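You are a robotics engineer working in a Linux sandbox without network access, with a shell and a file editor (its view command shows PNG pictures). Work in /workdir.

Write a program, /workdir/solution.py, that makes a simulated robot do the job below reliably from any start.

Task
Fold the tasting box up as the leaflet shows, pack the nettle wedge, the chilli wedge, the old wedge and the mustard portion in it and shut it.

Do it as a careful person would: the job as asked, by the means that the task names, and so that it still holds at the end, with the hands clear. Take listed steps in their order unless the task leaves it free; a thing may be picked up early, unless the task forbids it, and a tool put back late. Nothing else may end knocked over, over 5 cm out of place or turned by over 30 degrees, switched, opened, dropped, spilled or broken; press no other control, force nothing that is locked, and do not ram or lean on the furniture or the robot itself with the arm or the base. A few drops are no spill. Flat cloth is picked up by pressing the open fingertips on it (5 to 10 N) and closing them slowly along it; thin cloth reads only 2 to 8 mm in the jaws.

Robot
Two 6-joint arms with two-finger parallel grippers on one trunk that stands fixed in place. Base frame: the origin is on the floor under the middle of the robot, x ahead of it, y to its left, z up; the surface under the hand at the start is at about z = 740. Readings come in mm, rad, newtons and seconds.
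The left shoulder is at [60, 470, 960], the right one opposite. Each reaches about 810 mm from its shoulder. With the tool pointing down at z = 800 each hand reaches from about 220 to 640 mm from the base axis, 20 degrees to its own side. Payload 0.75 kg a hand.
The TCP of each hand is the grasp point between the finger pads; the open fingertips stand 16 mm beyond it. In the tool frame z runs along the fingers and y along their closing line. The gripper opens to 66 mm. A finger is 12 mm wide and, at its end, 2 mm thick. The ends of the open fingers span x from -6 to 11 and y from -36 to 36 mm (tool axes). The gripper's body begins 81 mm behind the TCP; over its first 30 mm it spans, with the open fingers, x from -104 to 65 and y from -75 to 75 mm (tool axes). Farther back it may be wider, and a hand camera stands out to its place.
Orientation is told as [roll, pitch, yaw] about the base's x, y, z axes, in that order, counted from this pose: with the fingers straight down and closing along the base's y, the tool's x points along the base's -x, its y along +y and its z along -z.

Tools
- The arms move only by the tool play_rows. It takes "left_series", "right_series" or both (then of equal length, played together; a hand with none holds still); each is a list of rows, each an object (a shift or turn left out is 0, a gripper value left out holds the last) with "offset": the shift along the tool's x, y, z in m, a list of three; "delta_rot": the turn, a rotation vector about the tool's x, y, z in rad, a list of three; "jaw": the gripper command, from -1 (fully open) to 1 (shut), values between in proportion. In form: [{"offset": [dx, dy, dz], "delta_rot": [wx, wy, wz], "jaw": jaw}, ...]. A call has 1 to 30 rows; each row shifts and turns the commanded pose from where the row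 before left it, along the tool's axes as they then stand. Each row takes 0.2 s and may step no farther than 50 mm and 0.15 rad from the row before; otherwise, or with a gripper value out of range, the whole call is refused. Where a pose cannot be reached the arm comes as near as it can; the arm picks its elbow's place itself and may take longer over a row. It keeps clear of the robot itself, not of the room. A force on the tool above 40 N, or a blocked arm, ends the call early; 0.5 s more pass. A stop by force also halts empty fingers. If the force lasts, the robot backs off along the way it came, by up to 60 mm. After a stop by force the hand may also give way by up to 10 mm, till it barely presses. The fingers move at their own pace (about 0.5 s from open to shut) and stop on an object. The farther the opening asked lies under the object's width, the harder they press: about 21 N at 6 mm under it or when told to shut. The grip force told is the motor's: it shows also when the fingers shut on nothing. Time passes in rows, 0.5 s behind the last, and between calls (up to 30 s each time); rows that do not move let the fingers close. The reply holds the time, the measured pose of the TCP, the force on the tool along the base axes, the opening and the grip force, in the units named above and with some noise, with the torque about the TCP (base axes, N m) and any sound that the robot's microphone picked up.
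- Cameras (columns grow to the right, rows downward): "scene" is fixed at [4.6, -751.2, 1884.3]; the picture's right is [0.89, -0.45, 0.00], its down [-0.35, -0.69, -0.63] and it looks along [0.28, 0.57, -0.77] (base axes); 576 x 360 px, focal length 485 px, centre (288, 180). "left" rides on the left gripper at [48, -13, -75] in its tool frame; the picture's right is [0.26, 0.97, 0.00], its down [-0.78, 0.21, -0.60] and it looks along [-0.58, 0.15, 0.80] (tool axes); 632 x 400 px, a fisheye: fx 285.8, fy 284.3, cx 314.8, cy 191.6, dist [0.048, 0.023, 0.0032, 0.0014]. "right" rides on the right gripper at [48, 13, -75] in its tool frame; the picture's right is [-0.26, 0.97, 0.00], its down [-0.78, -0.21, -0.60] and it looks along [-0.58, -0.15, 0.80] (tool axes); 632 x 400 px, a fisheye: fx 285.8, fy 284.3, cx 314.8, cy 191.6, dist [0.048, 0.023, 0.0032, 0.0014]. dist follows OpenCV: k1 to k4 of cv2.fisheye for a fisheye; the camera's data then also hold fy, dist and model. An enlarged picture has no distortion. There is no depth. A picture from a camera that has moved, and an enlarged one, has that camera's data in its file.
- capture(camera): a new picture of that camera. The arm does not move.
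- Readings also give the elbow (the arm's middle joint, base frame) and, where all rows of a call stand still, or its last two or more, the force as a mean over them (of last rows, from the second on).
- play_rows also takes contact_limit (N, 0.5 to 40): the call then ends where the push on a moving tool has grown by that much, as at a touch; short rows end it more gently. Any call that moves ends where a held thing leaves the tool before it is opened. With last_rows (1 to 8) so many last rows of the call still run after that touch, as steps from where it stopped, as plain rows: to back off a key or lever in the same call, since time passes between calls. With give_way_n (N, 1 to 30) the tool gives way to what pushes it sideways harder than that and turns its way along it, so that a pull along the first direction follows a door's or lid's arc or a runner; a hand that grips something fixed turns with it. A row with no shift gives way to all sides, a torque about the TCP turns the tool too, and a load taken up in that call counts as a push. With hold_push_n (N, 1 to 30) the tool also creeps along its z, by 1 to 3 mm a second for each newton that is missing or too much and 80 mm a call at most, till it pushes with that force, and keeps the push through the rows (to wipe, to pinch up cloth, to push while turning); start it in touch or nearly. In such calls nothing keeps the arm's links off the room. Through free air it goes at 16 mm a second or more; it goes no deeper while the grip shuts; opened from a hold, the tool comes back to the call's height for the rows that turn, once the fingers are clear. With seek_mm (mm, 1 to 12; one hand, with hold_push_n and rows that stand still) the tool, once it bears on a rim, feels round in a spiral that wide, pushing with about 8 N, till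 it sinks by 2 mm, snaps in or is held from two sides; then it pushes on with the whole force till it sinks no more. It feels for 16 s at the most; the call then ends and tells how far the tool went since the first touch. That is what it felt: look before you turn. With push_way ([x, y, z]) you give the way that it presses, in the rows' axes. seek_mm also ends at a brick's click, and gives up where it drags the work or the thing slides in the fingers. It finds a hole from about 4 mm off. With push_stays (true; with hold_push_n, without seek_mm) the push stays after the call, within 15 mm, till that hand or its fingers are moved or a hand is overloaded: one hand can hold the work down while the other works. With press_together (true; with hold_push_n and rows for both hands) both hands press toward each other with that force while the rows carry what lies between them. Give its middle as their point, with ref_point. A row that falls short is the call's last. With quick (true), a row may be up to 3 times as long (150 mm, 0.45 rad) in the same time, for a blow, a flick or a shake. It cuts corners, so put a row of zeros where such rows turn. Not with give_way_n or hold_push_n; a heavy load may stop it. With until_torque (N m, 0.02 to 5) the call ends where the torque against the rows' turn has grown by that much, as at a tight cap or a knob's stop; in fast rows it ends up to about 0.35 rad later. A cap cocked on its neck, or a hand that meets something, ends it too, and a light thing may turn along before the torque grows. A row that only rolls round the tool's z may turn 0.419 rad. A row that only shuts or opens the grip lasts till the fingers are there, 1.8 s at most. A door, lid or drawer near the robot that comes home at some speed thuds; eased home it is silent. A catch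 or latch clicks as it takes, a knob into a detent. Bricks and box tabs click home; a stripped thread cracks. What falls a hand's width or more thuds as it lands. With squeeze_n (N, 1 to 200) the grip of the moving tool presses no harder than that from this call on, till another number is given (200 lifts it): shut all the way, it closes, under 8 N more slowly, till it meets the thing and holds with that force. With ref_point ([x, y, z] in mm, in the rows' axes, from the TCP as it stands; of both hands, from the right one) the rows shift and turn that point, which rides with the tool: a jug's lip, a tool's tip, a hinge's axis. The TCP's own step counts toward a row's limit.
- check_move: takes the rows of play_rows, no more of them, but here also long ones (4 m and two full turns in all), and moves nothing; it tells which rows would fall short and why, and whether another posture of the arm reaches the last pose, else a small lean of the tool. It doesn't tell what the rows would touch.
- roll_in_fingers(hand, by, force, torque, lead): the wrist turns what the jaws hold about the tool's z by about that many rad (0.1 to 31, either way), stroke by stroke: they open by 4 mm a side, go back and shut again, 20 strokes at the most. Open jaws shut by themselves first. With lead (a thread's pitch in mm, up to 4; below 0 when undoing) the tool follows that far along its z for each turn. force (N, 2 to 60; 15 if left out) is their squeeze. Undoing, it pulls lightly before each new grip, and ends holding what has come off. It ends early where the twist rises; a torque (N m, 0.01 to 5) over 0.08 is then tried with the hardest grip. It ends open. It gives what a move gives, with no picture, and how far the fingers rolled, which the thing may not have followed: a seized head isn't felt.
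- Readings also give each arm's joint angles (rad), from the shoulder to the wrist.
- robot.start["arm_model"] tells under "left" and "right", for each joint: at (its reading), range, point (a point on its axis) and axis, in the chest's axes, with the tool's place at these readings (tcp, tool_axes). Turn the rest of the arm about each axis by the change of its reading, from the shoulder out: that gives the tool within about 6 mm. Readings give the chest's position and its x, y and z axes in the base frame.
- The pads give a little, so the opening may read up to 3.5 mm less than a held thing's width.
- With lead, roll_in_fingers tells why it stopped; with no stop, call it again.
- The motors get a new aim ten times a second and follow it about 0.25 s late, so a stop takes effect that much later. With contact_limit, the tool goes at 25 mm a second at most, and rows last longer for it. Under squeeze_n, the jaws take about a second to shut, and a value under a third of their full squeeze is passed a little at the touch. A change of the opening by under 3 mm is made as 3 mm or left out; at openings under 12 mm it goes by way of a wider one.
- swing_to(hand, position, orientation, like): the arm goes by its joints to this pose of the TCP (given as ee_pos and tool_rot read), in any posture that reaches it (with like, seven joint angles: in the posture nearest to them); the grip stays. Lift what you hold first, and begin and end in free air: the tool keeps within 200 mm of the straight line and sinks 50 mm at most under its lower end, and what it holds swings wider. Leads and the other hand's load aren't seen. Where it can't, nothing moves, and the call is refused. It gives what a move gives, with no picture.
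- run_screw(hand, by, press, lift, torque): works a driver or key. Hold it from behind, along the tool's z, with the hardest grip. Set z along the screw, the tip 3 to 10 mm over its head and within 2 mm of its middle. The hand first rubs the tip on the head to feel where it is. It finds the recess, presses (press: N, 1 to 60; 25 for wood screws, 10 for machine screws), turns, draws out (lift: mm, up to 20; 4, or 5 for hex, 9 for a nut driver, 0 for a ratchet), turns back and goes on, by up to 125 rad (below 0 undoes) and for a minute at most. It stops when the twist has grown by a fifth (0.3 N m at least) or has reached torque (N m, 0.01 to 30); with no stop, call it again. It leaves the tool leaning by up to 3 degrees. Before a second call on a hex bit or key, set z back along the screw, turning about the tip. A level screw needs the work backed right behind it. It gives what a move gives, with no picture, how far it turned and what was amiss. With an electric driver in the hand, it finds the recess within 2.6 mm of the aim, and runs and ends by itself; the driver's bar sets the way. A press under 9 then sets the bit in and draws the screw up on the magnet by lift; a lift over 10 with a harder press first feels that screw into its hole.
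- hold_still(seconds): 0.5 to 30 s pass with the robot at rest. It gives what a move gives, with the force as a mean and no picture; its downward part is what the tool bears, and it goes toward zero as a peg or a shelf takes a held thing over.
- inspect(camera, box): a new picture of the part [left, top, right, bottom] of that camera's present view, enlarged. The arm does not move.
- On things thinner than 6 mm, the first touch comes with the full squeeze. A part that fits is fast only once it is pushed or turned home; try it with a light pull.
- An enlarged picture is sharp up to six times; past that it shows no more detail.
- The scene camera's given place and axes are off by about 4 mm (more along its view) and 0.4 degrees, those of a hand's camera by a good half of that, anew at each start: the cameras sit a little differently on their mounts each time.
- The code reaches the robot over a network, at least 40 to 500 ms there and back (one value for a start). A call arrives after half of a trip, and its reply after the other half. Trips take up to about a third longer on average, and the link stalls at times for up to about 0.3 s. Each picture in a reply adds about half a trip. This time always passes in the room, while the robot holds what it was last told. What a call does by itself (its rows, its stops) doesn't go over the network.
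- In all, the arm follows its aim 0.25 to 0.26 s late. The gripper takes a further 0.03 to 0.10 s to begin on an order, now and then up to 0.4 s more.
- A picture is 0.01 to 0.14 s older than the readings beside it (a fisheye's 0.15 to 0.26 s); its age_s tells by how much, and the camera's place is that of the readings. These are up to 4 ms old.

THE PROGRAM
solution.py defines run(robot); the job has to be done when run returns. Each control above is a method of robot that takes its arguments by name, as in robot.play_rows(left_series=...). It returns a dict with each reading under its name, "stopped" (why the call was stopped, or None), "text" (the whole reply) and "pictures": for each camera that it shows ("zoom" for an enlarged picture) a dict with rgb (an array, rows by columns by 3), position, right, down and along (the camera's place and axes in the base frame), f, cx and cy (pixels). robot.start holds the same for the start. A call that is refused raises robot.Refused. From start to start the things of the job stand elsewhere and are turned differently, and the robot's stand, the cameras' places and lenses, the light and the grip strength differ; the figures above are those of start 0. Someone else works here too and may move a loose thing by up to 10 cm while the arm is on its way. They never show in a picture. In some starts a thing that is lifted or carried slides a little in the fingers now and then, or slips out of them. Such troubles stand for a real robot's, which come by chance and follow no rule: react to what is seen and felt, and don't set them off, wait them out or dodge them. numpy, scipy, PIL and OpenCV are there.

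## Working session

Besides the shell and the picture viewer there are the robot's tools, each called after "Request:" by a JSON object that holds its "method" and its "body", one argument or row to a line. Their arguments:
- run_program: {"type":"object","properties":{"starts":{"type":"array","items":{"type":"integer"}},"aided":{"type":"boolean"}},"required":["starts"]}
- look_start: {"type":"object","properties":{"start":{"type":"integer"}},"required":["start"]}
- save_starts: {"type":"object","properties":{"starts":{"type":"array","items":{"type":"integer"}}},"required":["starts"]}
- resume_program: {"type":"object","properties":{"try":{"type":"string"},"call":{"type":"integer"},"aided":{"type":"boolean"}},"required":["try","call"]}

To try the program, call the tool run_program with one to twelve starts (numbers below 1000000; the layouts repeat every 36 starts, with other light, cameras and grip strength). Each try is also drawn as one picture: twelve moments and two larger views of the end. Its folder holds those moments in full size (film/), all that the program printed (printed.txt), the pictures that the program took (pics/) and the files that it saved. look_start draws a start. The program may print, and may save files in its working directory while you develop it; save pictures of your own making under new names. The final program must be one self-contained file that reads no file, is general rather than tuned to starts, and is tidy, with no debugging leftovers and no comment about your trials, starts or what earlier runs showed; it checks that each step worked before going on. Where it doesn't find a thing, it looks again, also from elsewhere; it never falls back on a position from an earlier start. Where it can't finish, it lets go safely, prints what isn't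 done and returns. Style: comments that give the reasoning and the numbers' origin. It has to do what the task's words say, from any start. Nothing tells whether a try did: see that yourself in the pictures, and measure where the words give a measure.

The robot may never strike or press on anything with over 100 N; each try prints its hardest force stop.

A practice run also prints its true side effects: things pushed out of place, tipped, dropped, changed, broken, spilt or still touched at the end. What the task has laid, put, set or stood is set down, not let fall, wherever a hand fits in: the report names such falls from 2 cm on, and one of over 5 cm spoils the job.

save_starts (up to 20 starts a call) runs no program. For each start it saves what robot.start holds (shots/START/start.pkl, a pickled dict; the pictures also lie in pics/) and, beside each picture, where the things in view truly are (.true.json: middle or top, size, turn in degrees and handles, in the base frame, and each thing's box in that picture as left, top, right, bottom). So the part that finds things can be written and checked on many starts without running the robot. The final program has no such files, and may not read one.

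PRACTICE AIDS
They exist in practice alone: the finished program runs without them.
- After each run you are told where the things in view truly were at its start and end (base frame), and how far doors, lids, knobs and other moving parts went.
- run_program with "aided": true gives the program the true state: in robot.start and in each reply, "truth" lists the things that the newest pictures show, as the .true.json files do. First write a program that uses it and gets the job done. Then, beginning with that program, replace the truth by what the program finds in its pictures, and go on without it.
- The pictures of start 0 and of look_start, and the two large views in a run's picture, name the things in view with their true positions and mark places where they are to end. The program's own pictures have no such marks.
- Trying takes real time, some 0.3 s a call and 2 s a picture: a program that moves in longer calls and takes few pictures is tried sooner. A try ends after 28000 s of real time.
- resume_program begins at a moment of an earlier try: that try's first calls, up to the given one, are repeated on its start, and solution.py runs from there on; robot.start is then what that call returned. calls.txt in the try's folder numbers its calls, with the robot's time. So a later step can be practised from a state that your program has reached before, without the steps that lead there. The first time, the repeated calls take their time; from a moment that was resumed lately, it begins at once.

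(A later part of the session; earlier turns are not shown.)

```bash
cd /workdir; cat dev/src/70_job.py; cat dev/src/90_dev.py
```

```text
# ---------------------------------------------------------------------------------------------
# The job
# ---------------------------------------------------------------------------------------------

# The places of the box at which both hands reach all that a part of the work needs.
TRAY_PLACE, PACK_PLACE, LID_PLACE, SHUT_PLACE = vec(400, 60, 0), vec(380, 25, 0), vec(400, 150, 0), vec(385, 0, 0)
LOCKED = {"top": 88, "inner": 92, "near front ear": 90, "far front ear": 90}


class Job:
    """The steps of the job. A crease springs back to 0.66 * (angle - 15) degrees, so each free
    panel is bent to about 155 degrees to stay square, and every step ends with a look at it."""

    def __init__(self, rig):
        self.rig = rig
        self.box = self.packer = self.place = None

    def attempt(self, act, *arguments):
        """Do something to the box, and take the hands off it whether that works or not."""
        try:
            act(*arguments)
            self.box.release()
        except Trouble as why:
            log('   STOPPED', why)
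            self.box.holder = None
            self.rig.back_off()

    def until(self, done, act, tries, failure, guesses=({},), **ranges):
        """Act and look until a test passes. `ranges` are those of the creases that the act moves."""
        for count in range(tries):
            if done():
                return
            if act != self.slide:
                self.keep_within(16)
            self.attempt(act, count)
            self.box.see(guesses, **ranges)
        if not done():
            raise Trouble(failure)

    def slide(self, _):
        self.box.slide(self.place)

    def keep_within(self, margin):
        """Slide the box back if it, or a point 200 mm out on it, is so far from its place."""
        self.until(lambda: np.abs((self.box.shape.place - self.place) * (1, 1, 200)).max() < margin,
                   self.slide, 6, "the box would not slide into place")

    def bring(self, place, middle, margin):
        self.place, self.box.middle = place, middle
        self.keep_within(margin)

    def for_arm(self, hand, place):
        """A place, shifted by the error of the foot of the arm whose reach it tests."""
        return place + np.r_[self.rig.arms[hand].error[6:8], 0]

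    def prepare(self):
        self.box = Folder(self.rig, self.rig.calibrate())
        self.packer = Packer(self.box)
        goal = self.for_arm("left", TRAY_PLACE)
        places = [*np.linspace(self.box.shape.place, goal, 5)[1:], PACK_PLACE]
        taken = [np.vstack([apply(flat(*place), panel.corners) for place in places]) for panel in PANELS.values()]
        # The left hand lies low beyond the blank's end when it lifts the front wall.
        self.packer.clear(taken + [apply(flat(*goal), [(u, v, 0) for u in (-30, 30) for v in (200, 262)])])
        self.box.shape = self.rig.find(self.box.shape)
        self.bring(goal, 0, 5)

    def stand_up(self, name, hand, lift, push, top, least, **others):
        """Fold a side, wing or flap. `lift` and `push` are where to hold, and where along the crease to work."""
        box = self.box

        def start(_):
            box.hold(hand, lift[0], jaw=56, press=26)
            box.start_fold(name, lift[1])

        def finish(count):
            box.hold(hand, push[0], press=24)
            box.push_over(name, push[1], top + 3 * count)

        self.until(lambda: box.angle(name) > 8, start, 10, f"the {name} would not lift", **{name: (-3, 45)})
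        self.until(lambda: box.angle(name) > least, finish, 3, f"the {name} would not stay up", **{name: (5, 110)}, **others)

    def sides(self):
        for where in ("far", "near"):
            self.stand_up(where + " side", "right", ((0, -15), 70), ((0, 22), 43), 152, 82,
                          **{f"{where} {end} ear": (-60, 20) for end in ("front", "back")})

    def ears(self):
        box, sides = self.box, {"far side": (70, 100), "near side": (70, 100)}
        # The back ears are bent farther and for longer: nothing pushes them square afterwards.
        for end, hand, spot, jaw, top, dwell in (("back", "left", (0, 50), 60, 163, 6), ("front", "right", (0, -35), 50, 160, 1)):
            ears = [f"{where} {end} ear" for where in ("far", "near")]

            def fold(_):
                box.hold(hand, spot, jaw=jaw, tilt=22, press=22)
                for ear in ears:
                    if box.angle(ear) < 70:
                        box.fold_ear(ear, top, dwell)
                for side in sides if end == "front" else ():
                    box.nudge(side)

            self.until(lambda: min(map(box.angle, ears)) > 70, fold, 3, f"the {end} ears would not stay in",
                       **sides, **dict.fromkeys(ears, (-40, 120)))

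    def front(self):
        box, rig = self.box, self.rig

        def lift(_):
            box.hold("right", (0, -35), jaw=50, tilt=22)
            box.lift_edge("front", 109.5)

        def roll():
            clicks = rig.clicks
            box.hold("right", (0, -35), jaw=50, tilt=22)
            if box.roll_front():
                box.press_top(0)
            if rig.clicks > clicks:
                box.shape.angles.update(LOCKED, front=89.5)
                box.fixed = list(LOCKED)

        for _ in range(4):
            self.until(lambda: box.angle("front") > 6, lift, 10, "the front wall would not lift", front=(-3, 45))
            checkpoint(self, 'edge')
            self.attempt(roll)
            if box.fixed:
                box.see(front=(40, 95))
            else:
                box.see([{"front": 6, "top": 0, "inner": 0}, {"front": 50, "top": 40, "inner": 10}, {"front": 50, "top": 55, "inner": 50}],
                        front=(-3, 70), top=(0, 70), inner=(0, 70))
            if box.fixed and box.angle("front") > 80:
                return
            box.fixed = []
        raise Trouble("the inner wall's tabs would not click home")

    def pack(self):
        self.bring(PACK_PLACE, 0, 10)
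        for name in PORTIONS:
            self.packer.pack(name)

    def wings(self):
        self.bring(self.for_arm("right", LID_PLACE), -225, 8)
        for where in ("far", "near"):
            self.stand_up(where + " wing", "left", ((0, -195), -280), ((0, -232), -255), 157, 85)
        # The flap is left short of square, so that it will spring against the front wall.
        self.stand_up("flap", "left", ((0, -195), 0), ((0, -240), 0), 125, 55)

    def shut(self):
        box = self.box

        def turned():
            return box.angle("back") + box.angle("lid")

        def lift(_):
            box.pinch_front()
            box.tuck_ear(1)
            box.tuck_ear(-1)
            box.raise_lid()

        def close(_):
            if turned() < 160:
                box.push_lid()
                box.tuck_flap()
            else:
                self.rig.travel("right", box.behind_lid(90, 75, 125, 40)[0], jaw=0)
            box.press_lid()

        self.bring(SHUT_PLACE, -50, 10)
        checkpoint(self, 'back')
        self.until(lambda: turned() > 14, lift, 3, "the lid would not lift", back=(0, 60), lid=(-6, 40))
        checkpoint(self, 'raised')
        self.until(lambda: turned() > 174, close, 4, "the lid would not stay shut",
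                   [{"back": 88, "lid": 92, "flap": 88}, {"back": 50, "lid": 55, "flap": 40}, {"back": 25, "lid": 0}],
                   back=(15, 90), lid=(-6, 96), flap=(0, 100))


# ======================= DEV ONLY =======================
import pickle, json, os
np.set_printoptions(precision=1, suppress=True, linewidth=220)
class Tap:
    def __init__(s, robot): s._r = robot; s.n = 0; s.last = robot.start; s.start = robot.start; s.Refused = robot.Refused; s.truth = {}; s.log = []; s.verbose = False
    def __getattr__(s, name):
        f = getattr(s._r, name)
        def call(**k):
            s.n += 1
            r = f(**k)
            if 'left_ee_pos' in r: s.last = r
            for t in r.get('truth') or []: s.truth[t['name'].replace('tasting box ', '')] = dict(t, n=s.n)
            snd = [l for l in r['text'].split('\n') if 'sound' in l.lower() or 'heard' in l.lower() or 'click' in l.lower()]
            if snd or r['stopped']: print('   call', s.n, name, snd, r['stopped'])
            if 'out of reach' in r['text']: print('   call', s.n, [l for l in r['text'].split('\n') if 'truth' not in l and 'joint' not in l][:12], {a: b for a, b in k.items()} if s.verbose else '')
            return r
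        return call
def checkpoint(obj, name, **extra):
    rig = getattr(obj, 'rig', obj); tap = rig.robot; rig.robot = None
    import sys, types; m = types.ModuleType(__name__); m.__dict__.update(globals()); sys.modules[__name__] = m
    pickle.dump((obj, tap.n, extra), open(f'ck_{name}.pkl', 'wb')); rig.robot = tap
    print(f'CHECKPOINT {name} call {tap.n}')
def restore(robot, path):
    class U(pickle.Unpickler):
        def find_class(s, m, n): return globals()[n] if n in globals() and 'numpy' not in m else super().find_class(m, n)
    obj, n, extra = U(open(path, 'rb')).load(); rig = getattr(obj, 'rig', obj); rig.robot = Tap(robot); rig.robot.n = n; rig.mute = False
    for a in rig.arms.values():
        if not hasattr(a, 'strain'): a.strain = np.zeros(6)
        if not hasattr(a, 'bias'): a.bias = np.zeros(6)
        if not hasattr(a, 'push'): a.push = np.zeros(3)
    return obj, extra
SHORT = {'right side': 'nS', 'left side': 'fS', 'right front ear': 'nFE', 'left front ear': 'fFE', 'right back ear': 'nBE', 'left back ear': 'fBE', 'front wall': 'FW', 'wall top': 'WT', 'inner wall': 'IW', 'back wall': 'BW', 'lid': 'LID', 'right lid wing': 'nW', 'left lid wing': 'fW', 'lid flap': 'FL'}
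def tr(rig):
    t = rig.robot.truth; b = t.get('tasting box')
    return (f"box {b['centre']} {(b['yaw'])%360-180:.0f} t{b['tilt']} " if b else '') + ' '.join(f"{v}={t[k]['now']:.0f}" + ('' if t[k]['n'] == rig.robot.n else '?') for k, v in SHORT.items() if k in t and abs(t[k]['now']) > 0.5)
def snap(rig, name, B, lo=(-170, -200, 0), hi=(170, 230, 130)):
    pts = apply(B, [(a, b, c) for a in (lo[0], hi[0]) for b in (lo[1], hi[1]) for c in (lo[2], hi[2])])
    v = rig.overview(pts); im = np.clip(v.rgb[..., ::-1], 0, 255).astype('u1').copy()
    cv2.putText(im, name, (4, 16), 0, 0.55, (0, 255, 255), 1); cv2.imwrite(f'snap_{rig.robot.n:04d}.png', im)
    return v
def st(rig, hand, B, tag=''):
    a = rig.arms[hand]; Bi = inverse(B)
    print(tag, hand[0], 'aim', apply(Bi, apply(a.tool(a.aim), TIP)), 'tip', apply(Bi, a.tip()), 'w', a.width, 'F', B[:3, :3].T @ a.force, tr(rig))
TRUE = {'right side': 'near side', 'left side': 'far side', 'right front ear': 'near front ear', 'left front ear': 'far front ear', 'right back ear': 'near back ear', 'left back ear': 'far back ear', 'front wall': 'front', 'wall top': 'top', 'inner wall': 'inner', 'back wall': 'back', 'lid': 'lid', 'right lid wing': 'near wing', 'left lid wing': 'far wing', 'lid flap': 'flap'}
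def true_angles(rig):
    t = rig.robot.truth; return {v: t[k]['now'] for k, v in TRUE.items() if k in t}
def hand_boxes(jaw):
    b = [('rail', (-22, -75, -98), (22, 75, -73)), ('mount', (-118, -25, -138), (-25, 25, -95)), ('cam', (20, -30, -97), (65, 30, -70)), ('wrist', (-35, -40, -230), (35, 40, -98))]
    for s in (1, -1):
        for z0, z1 in ((8, 16), (-2, 8), (-15, -2), (-30, -15), (-45, -30), (-73, -45)):
            f = min(1, (16 - (0.6 * z0 + 0.4 * z1)) / 73); y = sorted((s * jaw / 2, s * (jaw / 2 + 2 + 25 * f)))
            b.append(('finger' if z1 > -40 else 'fbase', (-4 - 26 * f, y[0], z0), (10 + 20 * f, y[1], z1)))
    return [n for n, _, _ in b], np.array([l for _, l, _ in b], float), np.array([h for _, _, h in b], float)
_G = np.array([(a, b, c) for a in np.linspace(0, 1, 5) for b in np.linspace(0, 1, 5) for c in np.linspace(0, 1, 5) if sum(x in (0, 1) for x in (a, b, c)) >= 2])
def hand_points(jaw):
    n, lo, hi = hand_boxes(jaw); return np.repeat(n, len(_G)), (lo[:, None] + (hi - lo)[:, None] * _G).reshape(-1, 3)
def to_hand(T, jaw, P):
    n, lo, hi = hand_boxes(jaw); Q = apply(inverse(T), P)[:, None]; d = np.maximum(lo - Q, Q - hi)
    return n, np.linalg.norm(np.maximum(d, 0), axis=2) + np.minimum(d.max(2), 0)
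def panel_points(B, angles):
    M = folded(angles); names, P = [], []
    for k, p in PANELS.items():
        c = p.corners + UP * 1.4
        if abs((M[k][2, 2]) - 1) < 1e-3 and abs(M[k][2, 3]) < 1: continue
        e = np.vstack([np.linspace(a, b, int(np.linalg.norm(b - a) / 6) + 2) for a, b in zip(c, np.roll(c, -1, 0))])
        e = np.vstack([e] + [c.mean(0) + (e[::2] - c.mean(0)) * f for f in (0.75, 0.5, 0.25)])
        P.append(apply(B @ M[k], e)); names += [k] * len(e)
    return np.array(names), (np.vstack(P) if P else np.zeros((0, 3)))
def clearances(rig, state, B=None, angles=None):
    """state: hand -> (q, jaw, push)"""
    out = {}; T = {h: rig.arms[h].tool(state[h][0]) for h in HANDS}
    def put_(k, d): out[k] = min(out.get(k, 999), d)
    for h, o in (HANDS, HANDS[::-1]):
        n, P = hand_points(state[h][1]); P = apply(T[h], P)
        m, d = to_hand(T[o], state[o][1], P); i, j = np.unravel_index(d.argmin(), d.shape); put_(f'{h[0]}.{n[i]}-{o[0]}.{m[j]}', d.min())
        body = n != 'finger'; i = P[body, 2].argmin(); put_(f'{h[0]}.{n[body][i]}-table', P[body, 2].min() - TABLE)
        a = rig.arms[h]; C = apply(a.nominal(state[h][0] + sum(a.loads(state[h][0], state[h][2]))), hand_points(state[h][1])[1])
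        put_(f'{h[0]}-platform', np.maximum(C[:, 0] - 180, C[:, 2] - 840).min())
        d = (590 + 0.577 * (P[:, 2] - TABLE) - P[:, 0]) * 0.866 + 999 * (np.abs(P[:, 1]) > 340); put_(f'{h[0]}.{n[d.argmin()]}-leaflet', d.min())
        q = state[h][0]; m = deg(np.minimum(q - Q_MIN, Q_MAX - q)); put_(f'{h[0]}-q{m.argmin() + 1}', m.min()); put_(f'{h[0]}-singular', abs(deg(q[4])))
        put_(f'{h[0]}-reach', 606 - np.linalg.norm(a.links(state[h][0])[1] - a.shoulder))
        if angles:
            pn, PP = panel_points(B, angles)
            if len(PP):
                m, d = to_hand(T[h], state[h][1], PP); d = d[:, [k != 'finger' for k in m]]; m = [k for k in m if k != 'finger']
                i, j = np.unravel_index(d.argmin(), d.shape); put_(f'{h[0]}.{m[j]}-{pn[i]}', d.min())
    return out
WORST = {}
_play = Rig.play
def _checked(self, tracks, **options):
    if getattr(self, 'watch', True) and isinstance(self.robot, Tap):
        worst = {}; st_ = {h: (a.aim, a.width if a.jaw is None else a.jaw, a.push) for h, a in self.arms.items()}
        B = truthB(self) if 'tasting box' in self.robot.truth else None; ang = true_angles(self) if B is not None else None
        if B is None: B, ang = getattr(self, 'devB', None), getattr(self, 'devang', None)
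        for i in range(max(len(t) for t in tracks.values())):
            for h, t in tracks.items():
                s = t[min(i, len(t) - 1)]; st_[h] = (s[0], st_[h][1] if s[1] is None else s[1], s[2] if len(s) > 2 and s[2] is not None else np.zeros(3))
            for k, d in clearances(self, st_, B, ang).items(): worst[k] = min(worst.get(k, 999), d)
        for k, d in worst.items(): WORST[k] = min(WORST.get(k, 999), d)
        bad = {k: round(d) for k, d in worst.items() if d < (3 if 'finger' in k else 4 if '-q' in k or 'sing' in k else 10)}
        if bad and not getattr(self, 'mute', False) and bad != getattr(self, 'lastbad', None): print('   !! call', self.robot.n + 1, bad)
        self.lastbad = bad
    return _play(self, tracks, **options)
Rig.play = _checked
def shot(rig, hand, name=''):
    im = rig.robot.capture(camera=hand)['pictures'][hand]['rgb'][..., ::-1].copy()
    cv2.putText(im, name, (4, 16), 0, 0.55, (0, 255, 255), 1); cv2.imwrite(f'snap_{rig.robot.n:04d}.png', im)
import traceback, sys
def guarded(f):
    def g(robot):
        try: f(robot)
        except Exception as e: print('EXC', repr(e), [(x.name, x.lineno) for x in traceback.extract_tb(sys.exc_info()[2])][1:])
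    return g
def quiet(f):
    """prints go to log.txt, so that the tool's reply stays short"""
    def g(robot):
        out = sys.stdout; sys.stdout = open('log.txt', 'w', buffering=1)
        try: guarded(f)(robot)
        finally: sys.stdout = out
        print(open('log.txt').read()[-200:].split('\n', 1)[-1])
    return g
log = print
def short(k): return {v: SHORT[t] for t, v in TRUE.items()}.get(k, k)
def dev_seen(f, views, shape, ranges):
    rig = f.rig; t = true_angles(rig); n = rig.robot.n
    print(f'SEE {n} {shape.values([])} n{shape.support}', ' '.join(f"{short(k)}={a:.0f}" + (f"({t[k]:.0f})" if k in t else '') for k, a in shape.angles.items() if k not in f.fixed), tr(rig)[:32] if t else '')
    pickle.dump(dict(views=[(v.lens, v.T, cv2.imencode('.png', np.clip(v.raw, 0, 255).astype('u1'))[1]) for v in views], before=(f.shape.place, f.shape.angles), after=(shape.place, shape.angles), ranges=ranges, fixed=list(f.fixed), truth=t), open(f'see_{n:04d}.pkl', 'wb'))
def dev_note(f, hand, F, tag):
    rig = f.rig; a, b = f.finger(hand, F, -1), f.finger(hand, F, 1); t = rig.robot.truth
    ch = ' '.join(f"{v}={t[k]['now']:.0f}" for k, v in SHORT.items() if k in t and t[k]['n'] == rig.robot.n and abs(t[k]['now'] - f.angle(TRUE[k])) > 2.5 and (not getattr(f, 'only', None) or v in f.only))
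    print(f"  {tag}: in({a[0]:.1f},{a[2]:.1f}) out({b[0]:.1f},{b[2]:.1f}) g{rig.robot.last.get(hand + '_grasp_force', 0):.0f} F{F[:3, :3].T @ felt(rig.arms[hand])} {ch}" + (f" TILT{t['tasting box']['tilt']}" if t.get('tasting box', {}).get('tilt', 0) > 1 else ''))
def felt(a):
    J = np.stack([a.loads(a.q, d)[1] for d in np.eye(3)], 1)
    w = STIFFNESS / STIFFNESS.max()
    return np.linalg.lstsq(J * w[:, None] ** 0.5, (a.aim + a.strain - a.q) * w ** 0.5, rcond=None)[0]
_vinit = View.__init__
def _vi(self, picture, T, mount=None): _vinit(self, picture, T, mount); self.raw = picture['rgb']
View.__init__ = _vi
def truthB(rig):
    b = rig.robot.truth['tasting box']; return flat(b['centre'][0], b['centre'][1], rad(b['yaw'] - 180))
def dev_item(rig, name, hand):
    t = rig.robot.truth.get(name)
    if not t: return ''
    return f"tip {rig.arms[hand].tip()} true {t['centre']} y{t['yaw']} t{t['tilt']}" + ('' if t['n'] == rig.robot.n else '?')
def dev_lid(box, tag):
    rig = box.rig; F = box.shape.frame; b = rig.robot.truth.get('tasting box', {'centre': [], 'tilt': ''})
    print(' ', tag, 'L', box.finger('left', F)[1:], felt(rig.arms['left'])[1:], 'R', box.finger('right', F)[1:], felt(rig.arms['right'])[1:], 'box', b['centre'][:2], b['tilt'],
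          ' '.join(f"{SHORT[k]}={t['now']:.0f}" + ('' if t['n'] == rig.robot.n else '?') for k, t in rig.robot.truth.items() if k in ('lid', 'back wall', 'lid flap')))
```

```bash
cd /workdir; cat dev/src/60_fold.py
```

```text
# ---------------------------------------------------------------------------------------------
# Folding
# ---------------------------------------------------------------------------------------------

def astride(F, lean, tilt, toward, mount):
    """The tool's axes with the jaws closing across the crease F.

    The hand leans in over the crease by `lean`, and along it by `tilt` toward the direction
    `toward`; its bulky camera mount sticks out that way if `mount` is 1, and the other way if -1.
    """
    s = np.sign(F[:3, 1] @ toward)
    x = vec(0, -s * mount, 0)
    return (F[:3, :3] @ about_y(-rad(lean)) @ turn(vec(-s * rad(tilt), 0, 0))
            @ np.stack([x, np.cross(-UP, x), -UP], 1))


def fingertip(R, jaw=0, toward=UP):
    """The lowest corner, in the tool frame, of the pad of the finger that lies `toward`."""
    return vec(3 - 7 * np.clip(R[2, 0] * 20, -1, 1), np.sign(R[:, 1] @ toward) * jaw / 2, 16)


def finger_at(F, point, R, jaw=0, which=1):
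    """The pose that puts the outer (1) or inner (-1) finger at a point of the crease frame F."""
    return tip_at(apply(F, point), R, fingertip(R, jaw, which * F[:3, 0]))


class Folder:
    """Folds the box with both hands, and keeps track of its shape."""

    def __init__(self, rig, shape):
        self.rig, self.shape = rig, shape
        self.fixed = []             # creases that are locked, and hidden inside the front wall
        self.middle = 0.0           # the place along v that the work is at
        self.holder = None

    def angle(self, name):
        return self.shape.angles.get(name, 0.0)

    def crease(self, name, at):
        """The frame of a crease whose parent panel lies flat, at a place along it."""
        C = PANELS[name].crease.copy()
        C[int(abs(C[1, 1]) > 0.5), 3] = at
        return self.shape.frame @ C

    def own_side(self, hand):
        return V * self.rig.arms[hand].side

    def finger(self, hand, F, which=1):
        """Where a finger is, in the frame F."""
        arm = self.rig.arms[hand]
        T = inverse(F) @ arm.tool()
        return apply(T, fingertip(T[:3, :3], arm.width, U * which))

    # Looking

    def watch_pose(self, hand):
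        """High over the work, the camera looking across it between the open fingers."""
        side = self.rig.arms[hand].side
        point = apply(self.shape.frame, (-20, self.middle + 135 * side, 230))
        return tip_at(point, hand_axes((0, 15 * side), -90 * side))

    def withdraw(self):
        self.rig.play({hand: self.rig.joint_track(hand, [self.watch_pose(hand)], 66) for hand in HANDS})

    def see(self, guesses=({},), **ranges):
        """Measure the box anew. `ranges` are those of the creases that may have moved far; where
        several of one chain may have, their search starts from the best of some `guesses`."""
        moved = list({child: None for name in ranges for child in with_children(name)})
        for _ in range(3):
            self.withdraw()
            views = self.rig.look(*HANDS)
            shapes = [Shape(self.shape.place, {**self.shape.angles, **guess}) for guess in guesses]
            if len(shapes) > 1:
                shapes.sort(key=lambda shape: -sum(evidence(view, shape, moved) for view in views))
            shape = fit_shape(views, shapes[0], ranges, self.fixed)
            dev_seen(self, views, shape, ranges)
            if shape.support > 120:
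                self.shape = shape
                return
            self.rig.rest()
            self.shape = self.rig.find(self.shape, 30)
        raise Trouble("the box cannot be made out")

    # Holding and pushing

    def hold(self, hand, at, jaw=40, tilt=30, press=24):
        """Press a flat panel onto the table. The pads only grip up to a tilt of about 35 degrees."""
        F = self.shape.frame @ crease((*at, 0), U)
        R = astride(F, 0, tilt, self.own_side(hand), 1)
        self.rig.travel(hand, finger_at(F, UP * 100, R), jaw=jaw)
        self.rig.go(hand, finger_at(F, UP * 14, R), step=20)
        self.rig.settle(hand)
        self.rig.go(hand, finger_at(F, UP * 4.3, R), *[(finger_at(F, UP * CARD, R), jaw, -press * UP)] * 2, step=5)
        self.holder = (hand, press)

    def pinch_front(self):
        """Hold the tray by its locked front wall."""
        T = self.shape.frame @ tip_at((0, 93, 36), TOOL_DOWN)
        self.rig.travel("left", raised(T, 90), jaw=40)
        self.rig.go("left", T, step=20)
        self.rig.go("left", *[(T, 0, NONE)] * 4, (T, 0, -6 * UP))
        self.holder = ("left", 6)

    def release(self):
        if self.holder:
            arm = self.rig.arms[self.holder[0]]
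            T, self.holder = arm.tool(arm.aim), None
            self.rig.go(arm.name, *[(T, max(arm.jaw or 0, 40), NONE)] * 3, raised(T, 100))

    def work(self, *goals, step=5, **options):
        """Move the free hand, while the holder pushes back against it so that the box stays put."""
        holder, press = self.holder
        track = self.rig.track(OTHER[holder], goals, step)
        aim = self.rig.arms[holder].aim
        return self.rig.play({OTHER[holder]: track,
                              holder: [(aim, None, -press * UP - 0.7 * push * (1, 1, 0)) for _, _, push in track]},
                             **options)

    def start_fold(self, name, at, top=30):
        """Give a panel that lies flat its first bend.

        One finger presses on the card just inside the crease, the other is squeezed against the
        panel's cut edge, and the hand leans over, so that friction takes the edge up with it.
        """
        hand = OTHER[self.holder[0]]
        rig, arm, F, length = self.rig, self.rig.arms[hand], self.crease(name, at), PANELS[name].length
        out, wide = F[:3, 0], length + 10.5
        # The jaws are never told to shut, so that they do not snap if the edge slips off the pad.
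        tight = length - 12
        toward = self.own_side(hand) if abs(out[0]) > 0.5 else U

        def outer(x, z, lean=-4):
            return finger_at(F, (x, 0, z), astride(F, lean, 0, toward, 1), wide, 1)

        above = outer(length - 15, 80, 0)
        rig.travel(hand, above, jaw=wide)
        rig.go(hand, outer(length + 5, 25), outer(length + 5, 6), step=20)
        rig.settle(hand, 0.8)
        # The edge is only 2.8 mm high, so the outer finger feels for it along the table.
        feel = -4 * UP - 5 * out
        self.work((outer(length + 5, 1), wide, NONE), (outer(length + 4, 0), wide, -4 * UP),
                  *[(outer(length, 0), wide, feel)] * 3)
        edge = self.finger(hand, F)[0]
        dev_note(self, hand, F, 'edge')

        def inner(lean):
            return finger_at(F, (edge - wide, 0, CARD), astride(F, lean, 0, toward, 1), wide, -1)

        self.work((outer(edge, 0, -3), wide, feel), *[(inner(-2), wide, feel - 4 * UP)] * 2)
        self.work(*[(inner(-2), tight, feel - 4 * UP)] * 6, squeeze_n=5)
        push = -24 * UP - 3 * out
        self.work((inner(-0.5), tight, -12 * UP - 4 * out), (inner(0), tight, push))
        # The edge creeps along the pad all the while, so the rest is done in one go.
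        leans = [lean for lean in range(3, top + 1, 3) if arm.solve(inner(lean + 1), arm.aim) is not None]
        self.work(*[(inner(lean), tight, push) for lean in [0, 0] + leans], step=8, squeeze_n=13)
        dev_note(self, hand, F, f'top {leans[-1]}')
        self.work((inner(leans[-1] * 0.7), tight, push), (inner(leans[-1] * 0.4), tight, -12 * UP), step=8)
        dev_note(self, hand, F, f'back')
        T, wide = arm.tool(), min(arm.width + 8, 66)
        self.work(*[(T, wide, -12 * UP)] * 3, (T, wide, NONE), (pose(UP * 30) @ T, wide, NONE),
                  step=15, squeeze_n=200)
        rig.go(hand, above)

    def push_over(self, name, at, top, dwell=10):
        """Push a side or wing over to `top` degrees with the pad of the outer finger, and hold it
        there: the crease creeps for about ten seconds."""
        hand = OTHER[self.holder[0]]
        rig, F, length, start = self.rig, self.crease(name, at), PANELS[name].length, self.angle(name)
        # The hand has to lean away from the holder: along the crease if it can, else back from it.
        along = abs(F[:3, 1] @ V) > 0.5
        R, jaw = (astride(F, -6, 42, self.own_side(hand), -1), 66) if along else (astride(F, -38, 0, U, 1), 0)
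        radius = length - 11

        def pad(x, z):
            return finger_at(F, (x, 0, z), R, jaw)

        def arc(angle, r=radius, force=0):
            c, s = np.cos(rad(angle)), np.sin(rad(angle))
            return pad(r * c + CARD / 2 * s, CARD / 2 * (1 - c) + r * s), jaw, force * (F[:3, :3] @ vec(-s, 0, c))

        behind = max(length * np.cos(rad(start)) + 8, 12)
        low = pad(behind, np.interp(start, (20, 70), (4, 30)))
        rig.travel(hand, backed(low, 120), jaw=jaw)
        rig.go(hand, low, step=20)
        rig.settle(hand)
        # While the panel is low the finger rises with its edge, which would otherwise jam on the pad.
        way = [(8, radius - 2, 0), (20, radius - 6, 0), (40, radius - 6, 0), (60, radius - 4, 0),
               (80, radius, 1), (100, radius, 2), (120, radius, 3)]
        rig.go(hand, *[arc(*step) for step in way if start - 15 < step[0] < top - 5], arc(top, force=4), step=5)
        dev_note(self, hand, F, 'top')
        force, since, reached = 4.0, None, 0.0
        for _ in range(40):
            x, _, z = self.finger(hand, F)
            angle = deg(np.arctan2(z - CARD / 2, x)) + 2
            reached = max(reached, angle)
            if since is None and angle > top - 1.5:
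                since, force = rig.time, force * 0.75
            if since is not None and rig.time - since > dwell:
                break
            force = np.clip(force + np.clip(0.4 * (top - angle), -3, 2), 0, 20)
            rig.go(hand, arc(top, force=force))
        dev_note(self, hand, F, f'held {reached:.0f} f{force:.0f}')
        rig.go(hand, *[arc(angle) for angle in (120, 100, 80, 65) if angle < top], backed(pad(25, 40), 90), step=10)
        return reached

    def fold_ear(self, name, top, dwell):
        """Swing an ear of a standing side nearly back against it; it springs back to about square.

        The pad pushes low down: higher up it would tip the side in and jam the ear on the floor.
        """
        hand = OTHER[self.holder[0]]
        rig, frame, start = self.rig, self.shape.frame, self.angle(name) - 8
        s, t = np.sign(PANELS[name].crease[:2, 3])
        jaw, radius = 50, 47

        def arc(angle, clear=0, up=0):
            c, n = np.cos(rad(angle)), np.sin(rad(angle))
            normal = vec(s * c, t * n, 0)
            lean = np.interp(angle, (0, 90, 160), (7, 0, -17))
            R = turn(rad([0, lean * s, 0])) @ hand_axes((0, 36 * t), -90 * t)
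            # The pad meets the ear with a corner: it is 14 mm wide and 2 mm thick.
            off = 7 * abs(R[:, 0] @ normal) + 2 * max(-c, 0) + CARD / 2 + clear
            point = vec(s * (92.5 - radius * n), t * (93.2 + radius * c), 13 + angle / 20 + up)
            return frame @ tip_at(point + off * normal, R, TIP + (0, np.sign(R[0, 1] * s) * jaw / 2, 0))

        rig.travel(hand, arc(start, 17, 65), jaw=jaw)
        rig.go(hand, arc(start, 15), step=20)
        rig.go(hand, *[arc(angle) for angle in np.linspace(start, top, 14)], step=8)
        dev_note(self, hand, frame, 'round')
        rig.note(rig.robot.hold_still(seconds=dwell))
        dev_note(self, hand, frame, 'held')
        rig.go(hand, *[arc(angle) for angle in (140, 120, 100, 80, 65)], arc(65, 0, 70), step=20)

    def nudge(self, name):
        """Stand a side upright again; friction in its crease leaves it some 8 degrees of play."""
        hand = OTHER[self.holder[0]]
        rig, s, t = self.rig, np.sign(PANELS[name].crease[0, 3]), self.rig.arms[hand].side
        R = hand_axes((5 * s, 30 * t), -90 * t)

        def at(clear, z):
            return self.shape.frame @ tip_at((s * (93 + clear), 45 * t, z), R, TIP + (0, np.sign(R[0, 1] * s) * 33, 0))

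        rig.travel(hand, at(22, 90), jaw=66)
        rig.go(hand, at(22, 38), step=20)
        rig.go(hand, at(-3, 38), at(-3, 38), step=6)
        dev_note(self, hand, self.shape.frame, 'nudge')
        rig.go(hand, at(15, 38), at(15, 90), step=20)

    def lift_edge(self, name, length, top=42, push=10):
        """Raise a long panel by the friction of a pad on its edge; its long lever makes that light."""
        hand = OTHER[self.holder[0]]
        rig, F = self.rig, self.crease(name, 0)

        def at(angle, clear=0, force=0, down=0, up=0):
            c, s = np.cos(rad(angle)), np.sin(rad(angle))
            R = turn(F[:3, 1] * rad(np.interp(angle, (0, 22, 42), (8, -16, -22)))) @ self.shape.frame[:3, :3] @ TOOL_DOWN
            point = ((length + clear) * c + CARD / 2 * s, 0, CARD / 2 * (1 - c) + (length + clear) * s + up)
            return finger_at(F, point, R, 34), 34, -force * (F[:3, 0] * c + UP * s) - down * UP

        rig.travel(hand, at(0, 12, up=100)[0], jaw=34)
        rig.go(hand, at(0, 10, up=10), step=20)
        rig.settle(hand, 0.8)
        self.work(at(0, 9, up=1), at(0, 7, 0, 3), at(0, 0, 2, 3), *[at(0, 0, push, 3)] * 2)
        dev_note(self, hand, F, 'edge')
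        self.work(*[at(angle, 0, push) for angle in np.linspace(0, top, 9)[1:]], step=10)
        dev_note(self, hand, F, 'top')
        self.work(at(top - 10, 0, push / 2), at(top - 20, 12), at(top - 20, 14, up=60), step=12)

    def roll_front(self):
        """Stand the front wall up, roll the inner wall over the ears and press its tabs home.

        The inner finger leads the inner wall all the way; the outer one ends behind the front wall.
        True if the two walls have come together.
        """
        rig, frame, hand = self.rig, self.shape.frame, "left"
        F, clicks = self.crease("front", 0), self.rig.clicks

        def at(v, z, lean, wide, down=0):
            R = hand_axes((0, lean))
            return frame @ tip_at((0, v, z), R, TIP - (0, wide / 2, 0)), wide, -down * UP

        def behind(front, top, inner, along, *rest):
            move = folded({"front": front, "top": top, "inner": inner})["inner"]
            return at(*apply(move, (0, 156.4 + along, -1))[1:], *rest)

        if self.angle("front") < 25:
            rig.travel(hand, at(240, 90, 40, 0)[0], jaw=0)
            rig.go(hand, at(222, 8, 40, 0), step=20)
            rig.go(hand, at(200, 5, 40, 0), *[behind(front, 8, 7, along, 38, wide) for front, along, wide in (
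                (10, 45, 0), (25, 43, 12), (40, 43, 30), (55, 43, 45), (72, 43, 60), (90, 43, 62))], step=6)
            dev_note(self, hand, F, 'up')
            way = [behind(91, 20, 12, 45, 38, 62), behind(91, 40, 12, 45, 36, 65), behind(91, 60, 12, 45, 30, 65)]
        else:
            # Card that has sprung back is curled already, so it is the outer finger that stands it up.
            rig.travel(hand, at(175, 140, 38, 65)[0], jaw=65)
            rig.go(hand, at(175, 76, 38, 65), step=20)
            way = [at(51, 76, 38, 65)]
        # The wall top folds first, to its limit of 98 degrees, and only then the inner wall.
        rig.go(hand, *way, behind(91, 80, 12, 45, 18, 62), behind(91, 96, 14, 45, 10, 56), step=5)
        dev_note(self, hand, F, 'over')
        for inner, lean, wide, down in ((25, 4, 51, 3), (35, 0, 45, 5), (42, 0, 41, 6), (48, 0, 37, 7), (54, 0, 32, 8), (54, 0, 32, 12)):
            rig.go(hand, behind(91, 98, inner, 46, lean, wide, down), step=5)
        dev_note(self, hand, F, 'down')
        # Pinching the two walls together swings the tabs along the floor to their slots.
        # Any push downward would jam them there, so the hand pulls up a little instead.
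        height = self.finger(hand, F)[2]
        for wide in (30, 26, 22, 18, 14, 10):
            rig.go(hand, at(99 - wide, height, 0, wide, -2), step=6)
            dev_note(self, hand, F, f'w{wide}')
        # That takes up to 21 N, more than a weak grip has; an outward pull adds half its force.
        for pull in (0, 6, 12, 17):
            T = at(99 - rig.arms[hand].width, height, 0, rig.arms[hand].width)[0]
            self.work(*[(T, 0, pull * (frame[:3, 1] + 0.3 * UP))] * 3)
            dev_note(self, hand, F, f'pull {pull}')
            if rig.arms[hand].width < 11:
                break
        self.work(*[(at(88, height, 0, 10)[0], 0, NONE)] * 3)
        dev_note(self, hand, F, 'pinch')
        T, together = rig.arms[hand].tool(), rig.arms[hand].width < 12
        for force in (10, 15, 20, 25, 30):
            if rig.clicks > clicks + 1 or not together:
                break
            rig.go(hand, (T, 0, -force * UP))
        dev_note(self, hand, F, f'home {force}')
        T, wide = rig.arms[hand].tool(), 25 if together else 66
        rig.go(hand, (T, 0, NONE), *[(T, wide, NONE)] * 3, raised(T, 90))
        return together

    def press_top(self, u):
        """Press on the top of the front wall, which drives the tabs fully into their slots."""
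        rig, R = self.rig, self.shape.frame[:3, :3] @ hand_axes(roll=-90)
        T = tip_at(apply(self.shape.frame, (u, 91, 56)), R)
        rig.travel("left", raised(T, 50), jaw=20)
        rig.go("left", raised(T, 10), step=15)
        rig.settle("left")
        for force in (0, 8, 16, 24):
            rig.go("left", *[(T, 20, -force * UP)] * 2, step=5)
            dev_note(self, "left", self.crease("front", 0), f'top {force}')
        rig.go("left", T, raised(T, 60))

    def tuck_ear(self, s):
        """Push a back ear just past square. One that stands out by 10 degrees jams the back wall."""
        R = self.shape.frame[:3, :3] @ hand_axes((0, -25))
        outside, inside = (tip_at(apply(self.shape.frame, (45 * s, v, 30)), R) for v in (-118, -89))
        self.rig.travel("right", raised(outside, 70), jaw=0)
        self.rig.go("right", outside, step=20)
        self.rig.go("right", inside, inside, step=8)
        dev_note(self, "right", self.shape.frame, 'tuck')
        self.rig.go("right", outside, raised(outside, 70), step=20)

    def on_lid(self, back, lid):
        return self.shape.frame @ folded({"back": back, "lid": lid})["lid"]

    def raise_lid(self):
        """Carry the lid upright by its flap, and hold it there for the back wall's crease to creep."""
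        rig, flap, start = self.rig, self.angle("flap"), self.angle("back")
        point = apply(folded({"flap": flap})["flap"], (0, -332.7 - 18, CARD / 2))

        def at(back, pull=0):
            # The hand lags behind the lid's turn by as much as the flap's crease takes without a set.
            move = self.on_lid(back, min(0.5 * back, 6))
            R = hand_axes((0, flap - 90 - 0.35 * back)) @ about_y(rad(-14))
            return move @ tip_at(point, R), None, -pull * move[:3, 1]

        T = at(start)[0]
        top = max(back for back in range(50, 89, 2) if rig.arms["right"].solve(at(back + 2)[0]) is not None)
        rig.travel("right", backed(T, 70), jaw=40)
        rig.go("right", T, step=15)
        rig.go("right", *[(T, 0, NONE)] * 5, squeeze_n=12)
        # A light pull keeps the lid in line with the back wall, whose crease is the stiffer one.
        for back in np.linspace(start, top, 7)[1:]:
            rig.go("right", at(back, 2), step=15)
            dev_note(self, "right", self.crease("back", 0), 'lifted')
        rig.note(rig.robot.hold_still(seconds=8))
        rig.go("right", *[at(back) for back in np.linspace(top, top / 2, 5)[1:]], step=15)
        dev_note(self, "right", self.crease("back", 0), 'back')
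        T = rig.arms["right"].tool()
        rig.go("right", *[(T, 40, NONE)] * 3, backed(T, 60), squeeze_n=200)
        dev_note(self, "right", self.crease("back", 0), 'let go')

    def behind_lid(self, back, lid, along, clear=1.5, force=0):
        """The right hand's shut fingertips on the lid's outer face, so far from its crease."""
        move = self.on_lid(back, lid)
        R = self.shape.frame[:3, :3] @ hand_axes((0, -np.interp(back + lid, (105, 160), (58, 28))))
        return tip_at(apply(move, (0, -149.5 - along, -clear)), R), 0, force * move[:3, 2]

    def push_lid(self):
        """Push the lid over until its wings are inside, against the left hand as a stop.

        The back wall has to stand before the lid tips, or the wings would land behind the ears.
        """
        rig, at, back, lid = self.rig, self.behind_lid, self.angle("back"), self.angle("lid")
        stop = self.shape.frame @ tip_at((0, 99, 46), hand_axes((0, 50)))
        rig.travel("left", backed(stop, 80), jaw=0)
        rig.go("left", backed(stop, 12), stop, step=12)
        if lid < 25:
            way = [(back + 5, 3, 150), (max(50, back + 8), 6, 140), (65, 10, 115), (78, 13, 100), (90, 17, 100),
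                   (90, 25, 104), (90, 35, 112), (90, 45, 120)]
            first = at(back, 0, 150, 25)[0]
        else:
            # A lid that has been down before tips too readily, so it is pushed next to its crease.
            way = [(angle, lid, 15) for angle in np.linspace(back, 90, 4)] + [(90, 55, 60)]
            first = at(back, lid, 15, 25)[0]
        rig.travel("right", pose((0, -80, 120)) @ first, pose((0, -80, 0)) @ first, jaw=0)
        rig.go("right", first, step=20)
        rig.go("right", *[at(*step, force=1) for step in way], at(90, 55, 125, force=2), step=10)
        dev_lid(self, 'lid 55')
        rig.go("left", backed(stop, 80), step=20)

    def tuck_flap(self):
        """Bend the flap in with the left hand while the right one brings the lid down.

        The flap's edge only clears the front wall from 97 degrees on; at 110 it has 10 mm to spare.
        """
        rig, start = self.rig, self.angle("flap")

        def on_flap(lid, flap, along=34, clear=1.5, force=0):
            move = self.shape.frame @ folded({"back": 90, "lid": lid, "flap": flap})["flap"]
            R = self.shape.frame[:3, :3] @ hand_axes((0, 50))
            return tip_at(apply(move, (0, -332.7 - along, -clear)), R), 0, force * move[:3, 2]

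        above = on_flap(55, start, clear=25)[0]
        rig.go("left", pose(self.shape.frame[:3, 1] * 65) @ above, above, step=20)
        rig.settle("left")
        rig.go("left", *[on_flap(55, flap) for flap in np.linspace(start, max(start, 68), 4)], step=8)
        for lid, *flap in ((61, 80, 34), (67, 93, 34), (71, 104, 34), (74, 110, 34), (78, 110, 28), (83, 106, 16)):
            rig.go_both([on_flap(lid, *flap, force=min(3, (lid - 55) / 6))],
                        [self.behind_lid(90, lid, 125, force=2)], step=5)
            dev_lid(self, f'{lid}/{flap[0]}')
        T = rig.arms["left"].tool()
        rig.go("left", backed(T, 15), backed(T, 80), step=10)

    def press_lid(self):
        """Press the lid down until it is level with the walls, and no farther: nothing stops it
        there. It is the flap, springing against the front wall, that then keeps it shut."""
        rig, arm = self.rig, self.rig.arms["right"]
        for lid, force in ((85, 2), (87, 3), (88, 3), (89, 3), (90, 3), (90, 4), (90, 6), (90, 8), (90, 11)):
            rig.go("right", self.behind_lid(90, lid, 125, force=force), step=5)
            dev_lid(self, f'press {lid} {force}')
            if arm.tip()[2] < TABLE + 59.5:
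                break
        # The creases creep for about ten seconds, and pull less afterwards.
        T = arm.tool()
        rig.go("right", (T, 0, -2 * UP))
        rig.note(rig.robot.hold_still(seconds=10))
        dev_lid(self, 'held')
        rig.go("right", T, raised(T, 10), raised(T, 80), step=10)

    def slide(self, goal):
        """Slide the box over the table. The right hand presses on the lid while that is flat; the
        left one presses on the front wall while that is flat, and pinches it once it is locked."""
        rig, place, pinch = self.rig, self.shape.place, bool(self.fixed)
        hands = ["left"] * (pinch or self.angle("front") < 25) + ["right"] * (self.angle("back") < 10)
        spots = {"left": (0, 93, 40) if pinch else (20, 150, CARD), "right": (30, -230, CARD)}
        press = {"left": 0 if pinch else 8, "right": 5 if pinch else 8}
        grip = {"left": 0 if pinch else 40, "right": 40}

        def at(hand, place, up=0):
            return tip_at(apply(flat(*place), spots[hand] + UP * up), about_z(place[2]) @ TOOL_DOWN)

        def both(goals, step):
            rig.play({hand: rig.track(hand, goals(hand), step) for hand in hands})

        rig.play({hand: rig.joint_track(hand, [at(hand, place, 100)], 40) for hand in hands})
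        both(lambda hand: [at(hand, place, 12)], 20)
        both(lambda hand: [at(hand, place, 1)] + [(at(hand, place), grip[hand], -press[hand] * UP)] * 3, 5)
        shifts = {hand: (at(hand, goal) - at(hand, place))[:3, 3] for hand in hands}
        count = int(max(map(np.linalg.norm, shifts.values())) / 8) + 1
        # Card slides on this table with a friction of 0.47, half of that under the pads.
        both(lambda hand: [(at(hand, on_the_way), grip[hand], press[hand] * (0.47 * unit(shifts[hand]) - UP))
                           for on_the_way in np.linspace(place, goal, count + 1)[1:]]
             + [(at(hand, goal), grip[hand], -press[hand] * UP)] * 2, 20)
        both(lambda hand: [(at(hand, goal), 40, NONE)] * 3 + [at(hand, goal, 100)], 20)
        self.shape = Shape(goal, self.shape.angles)
```

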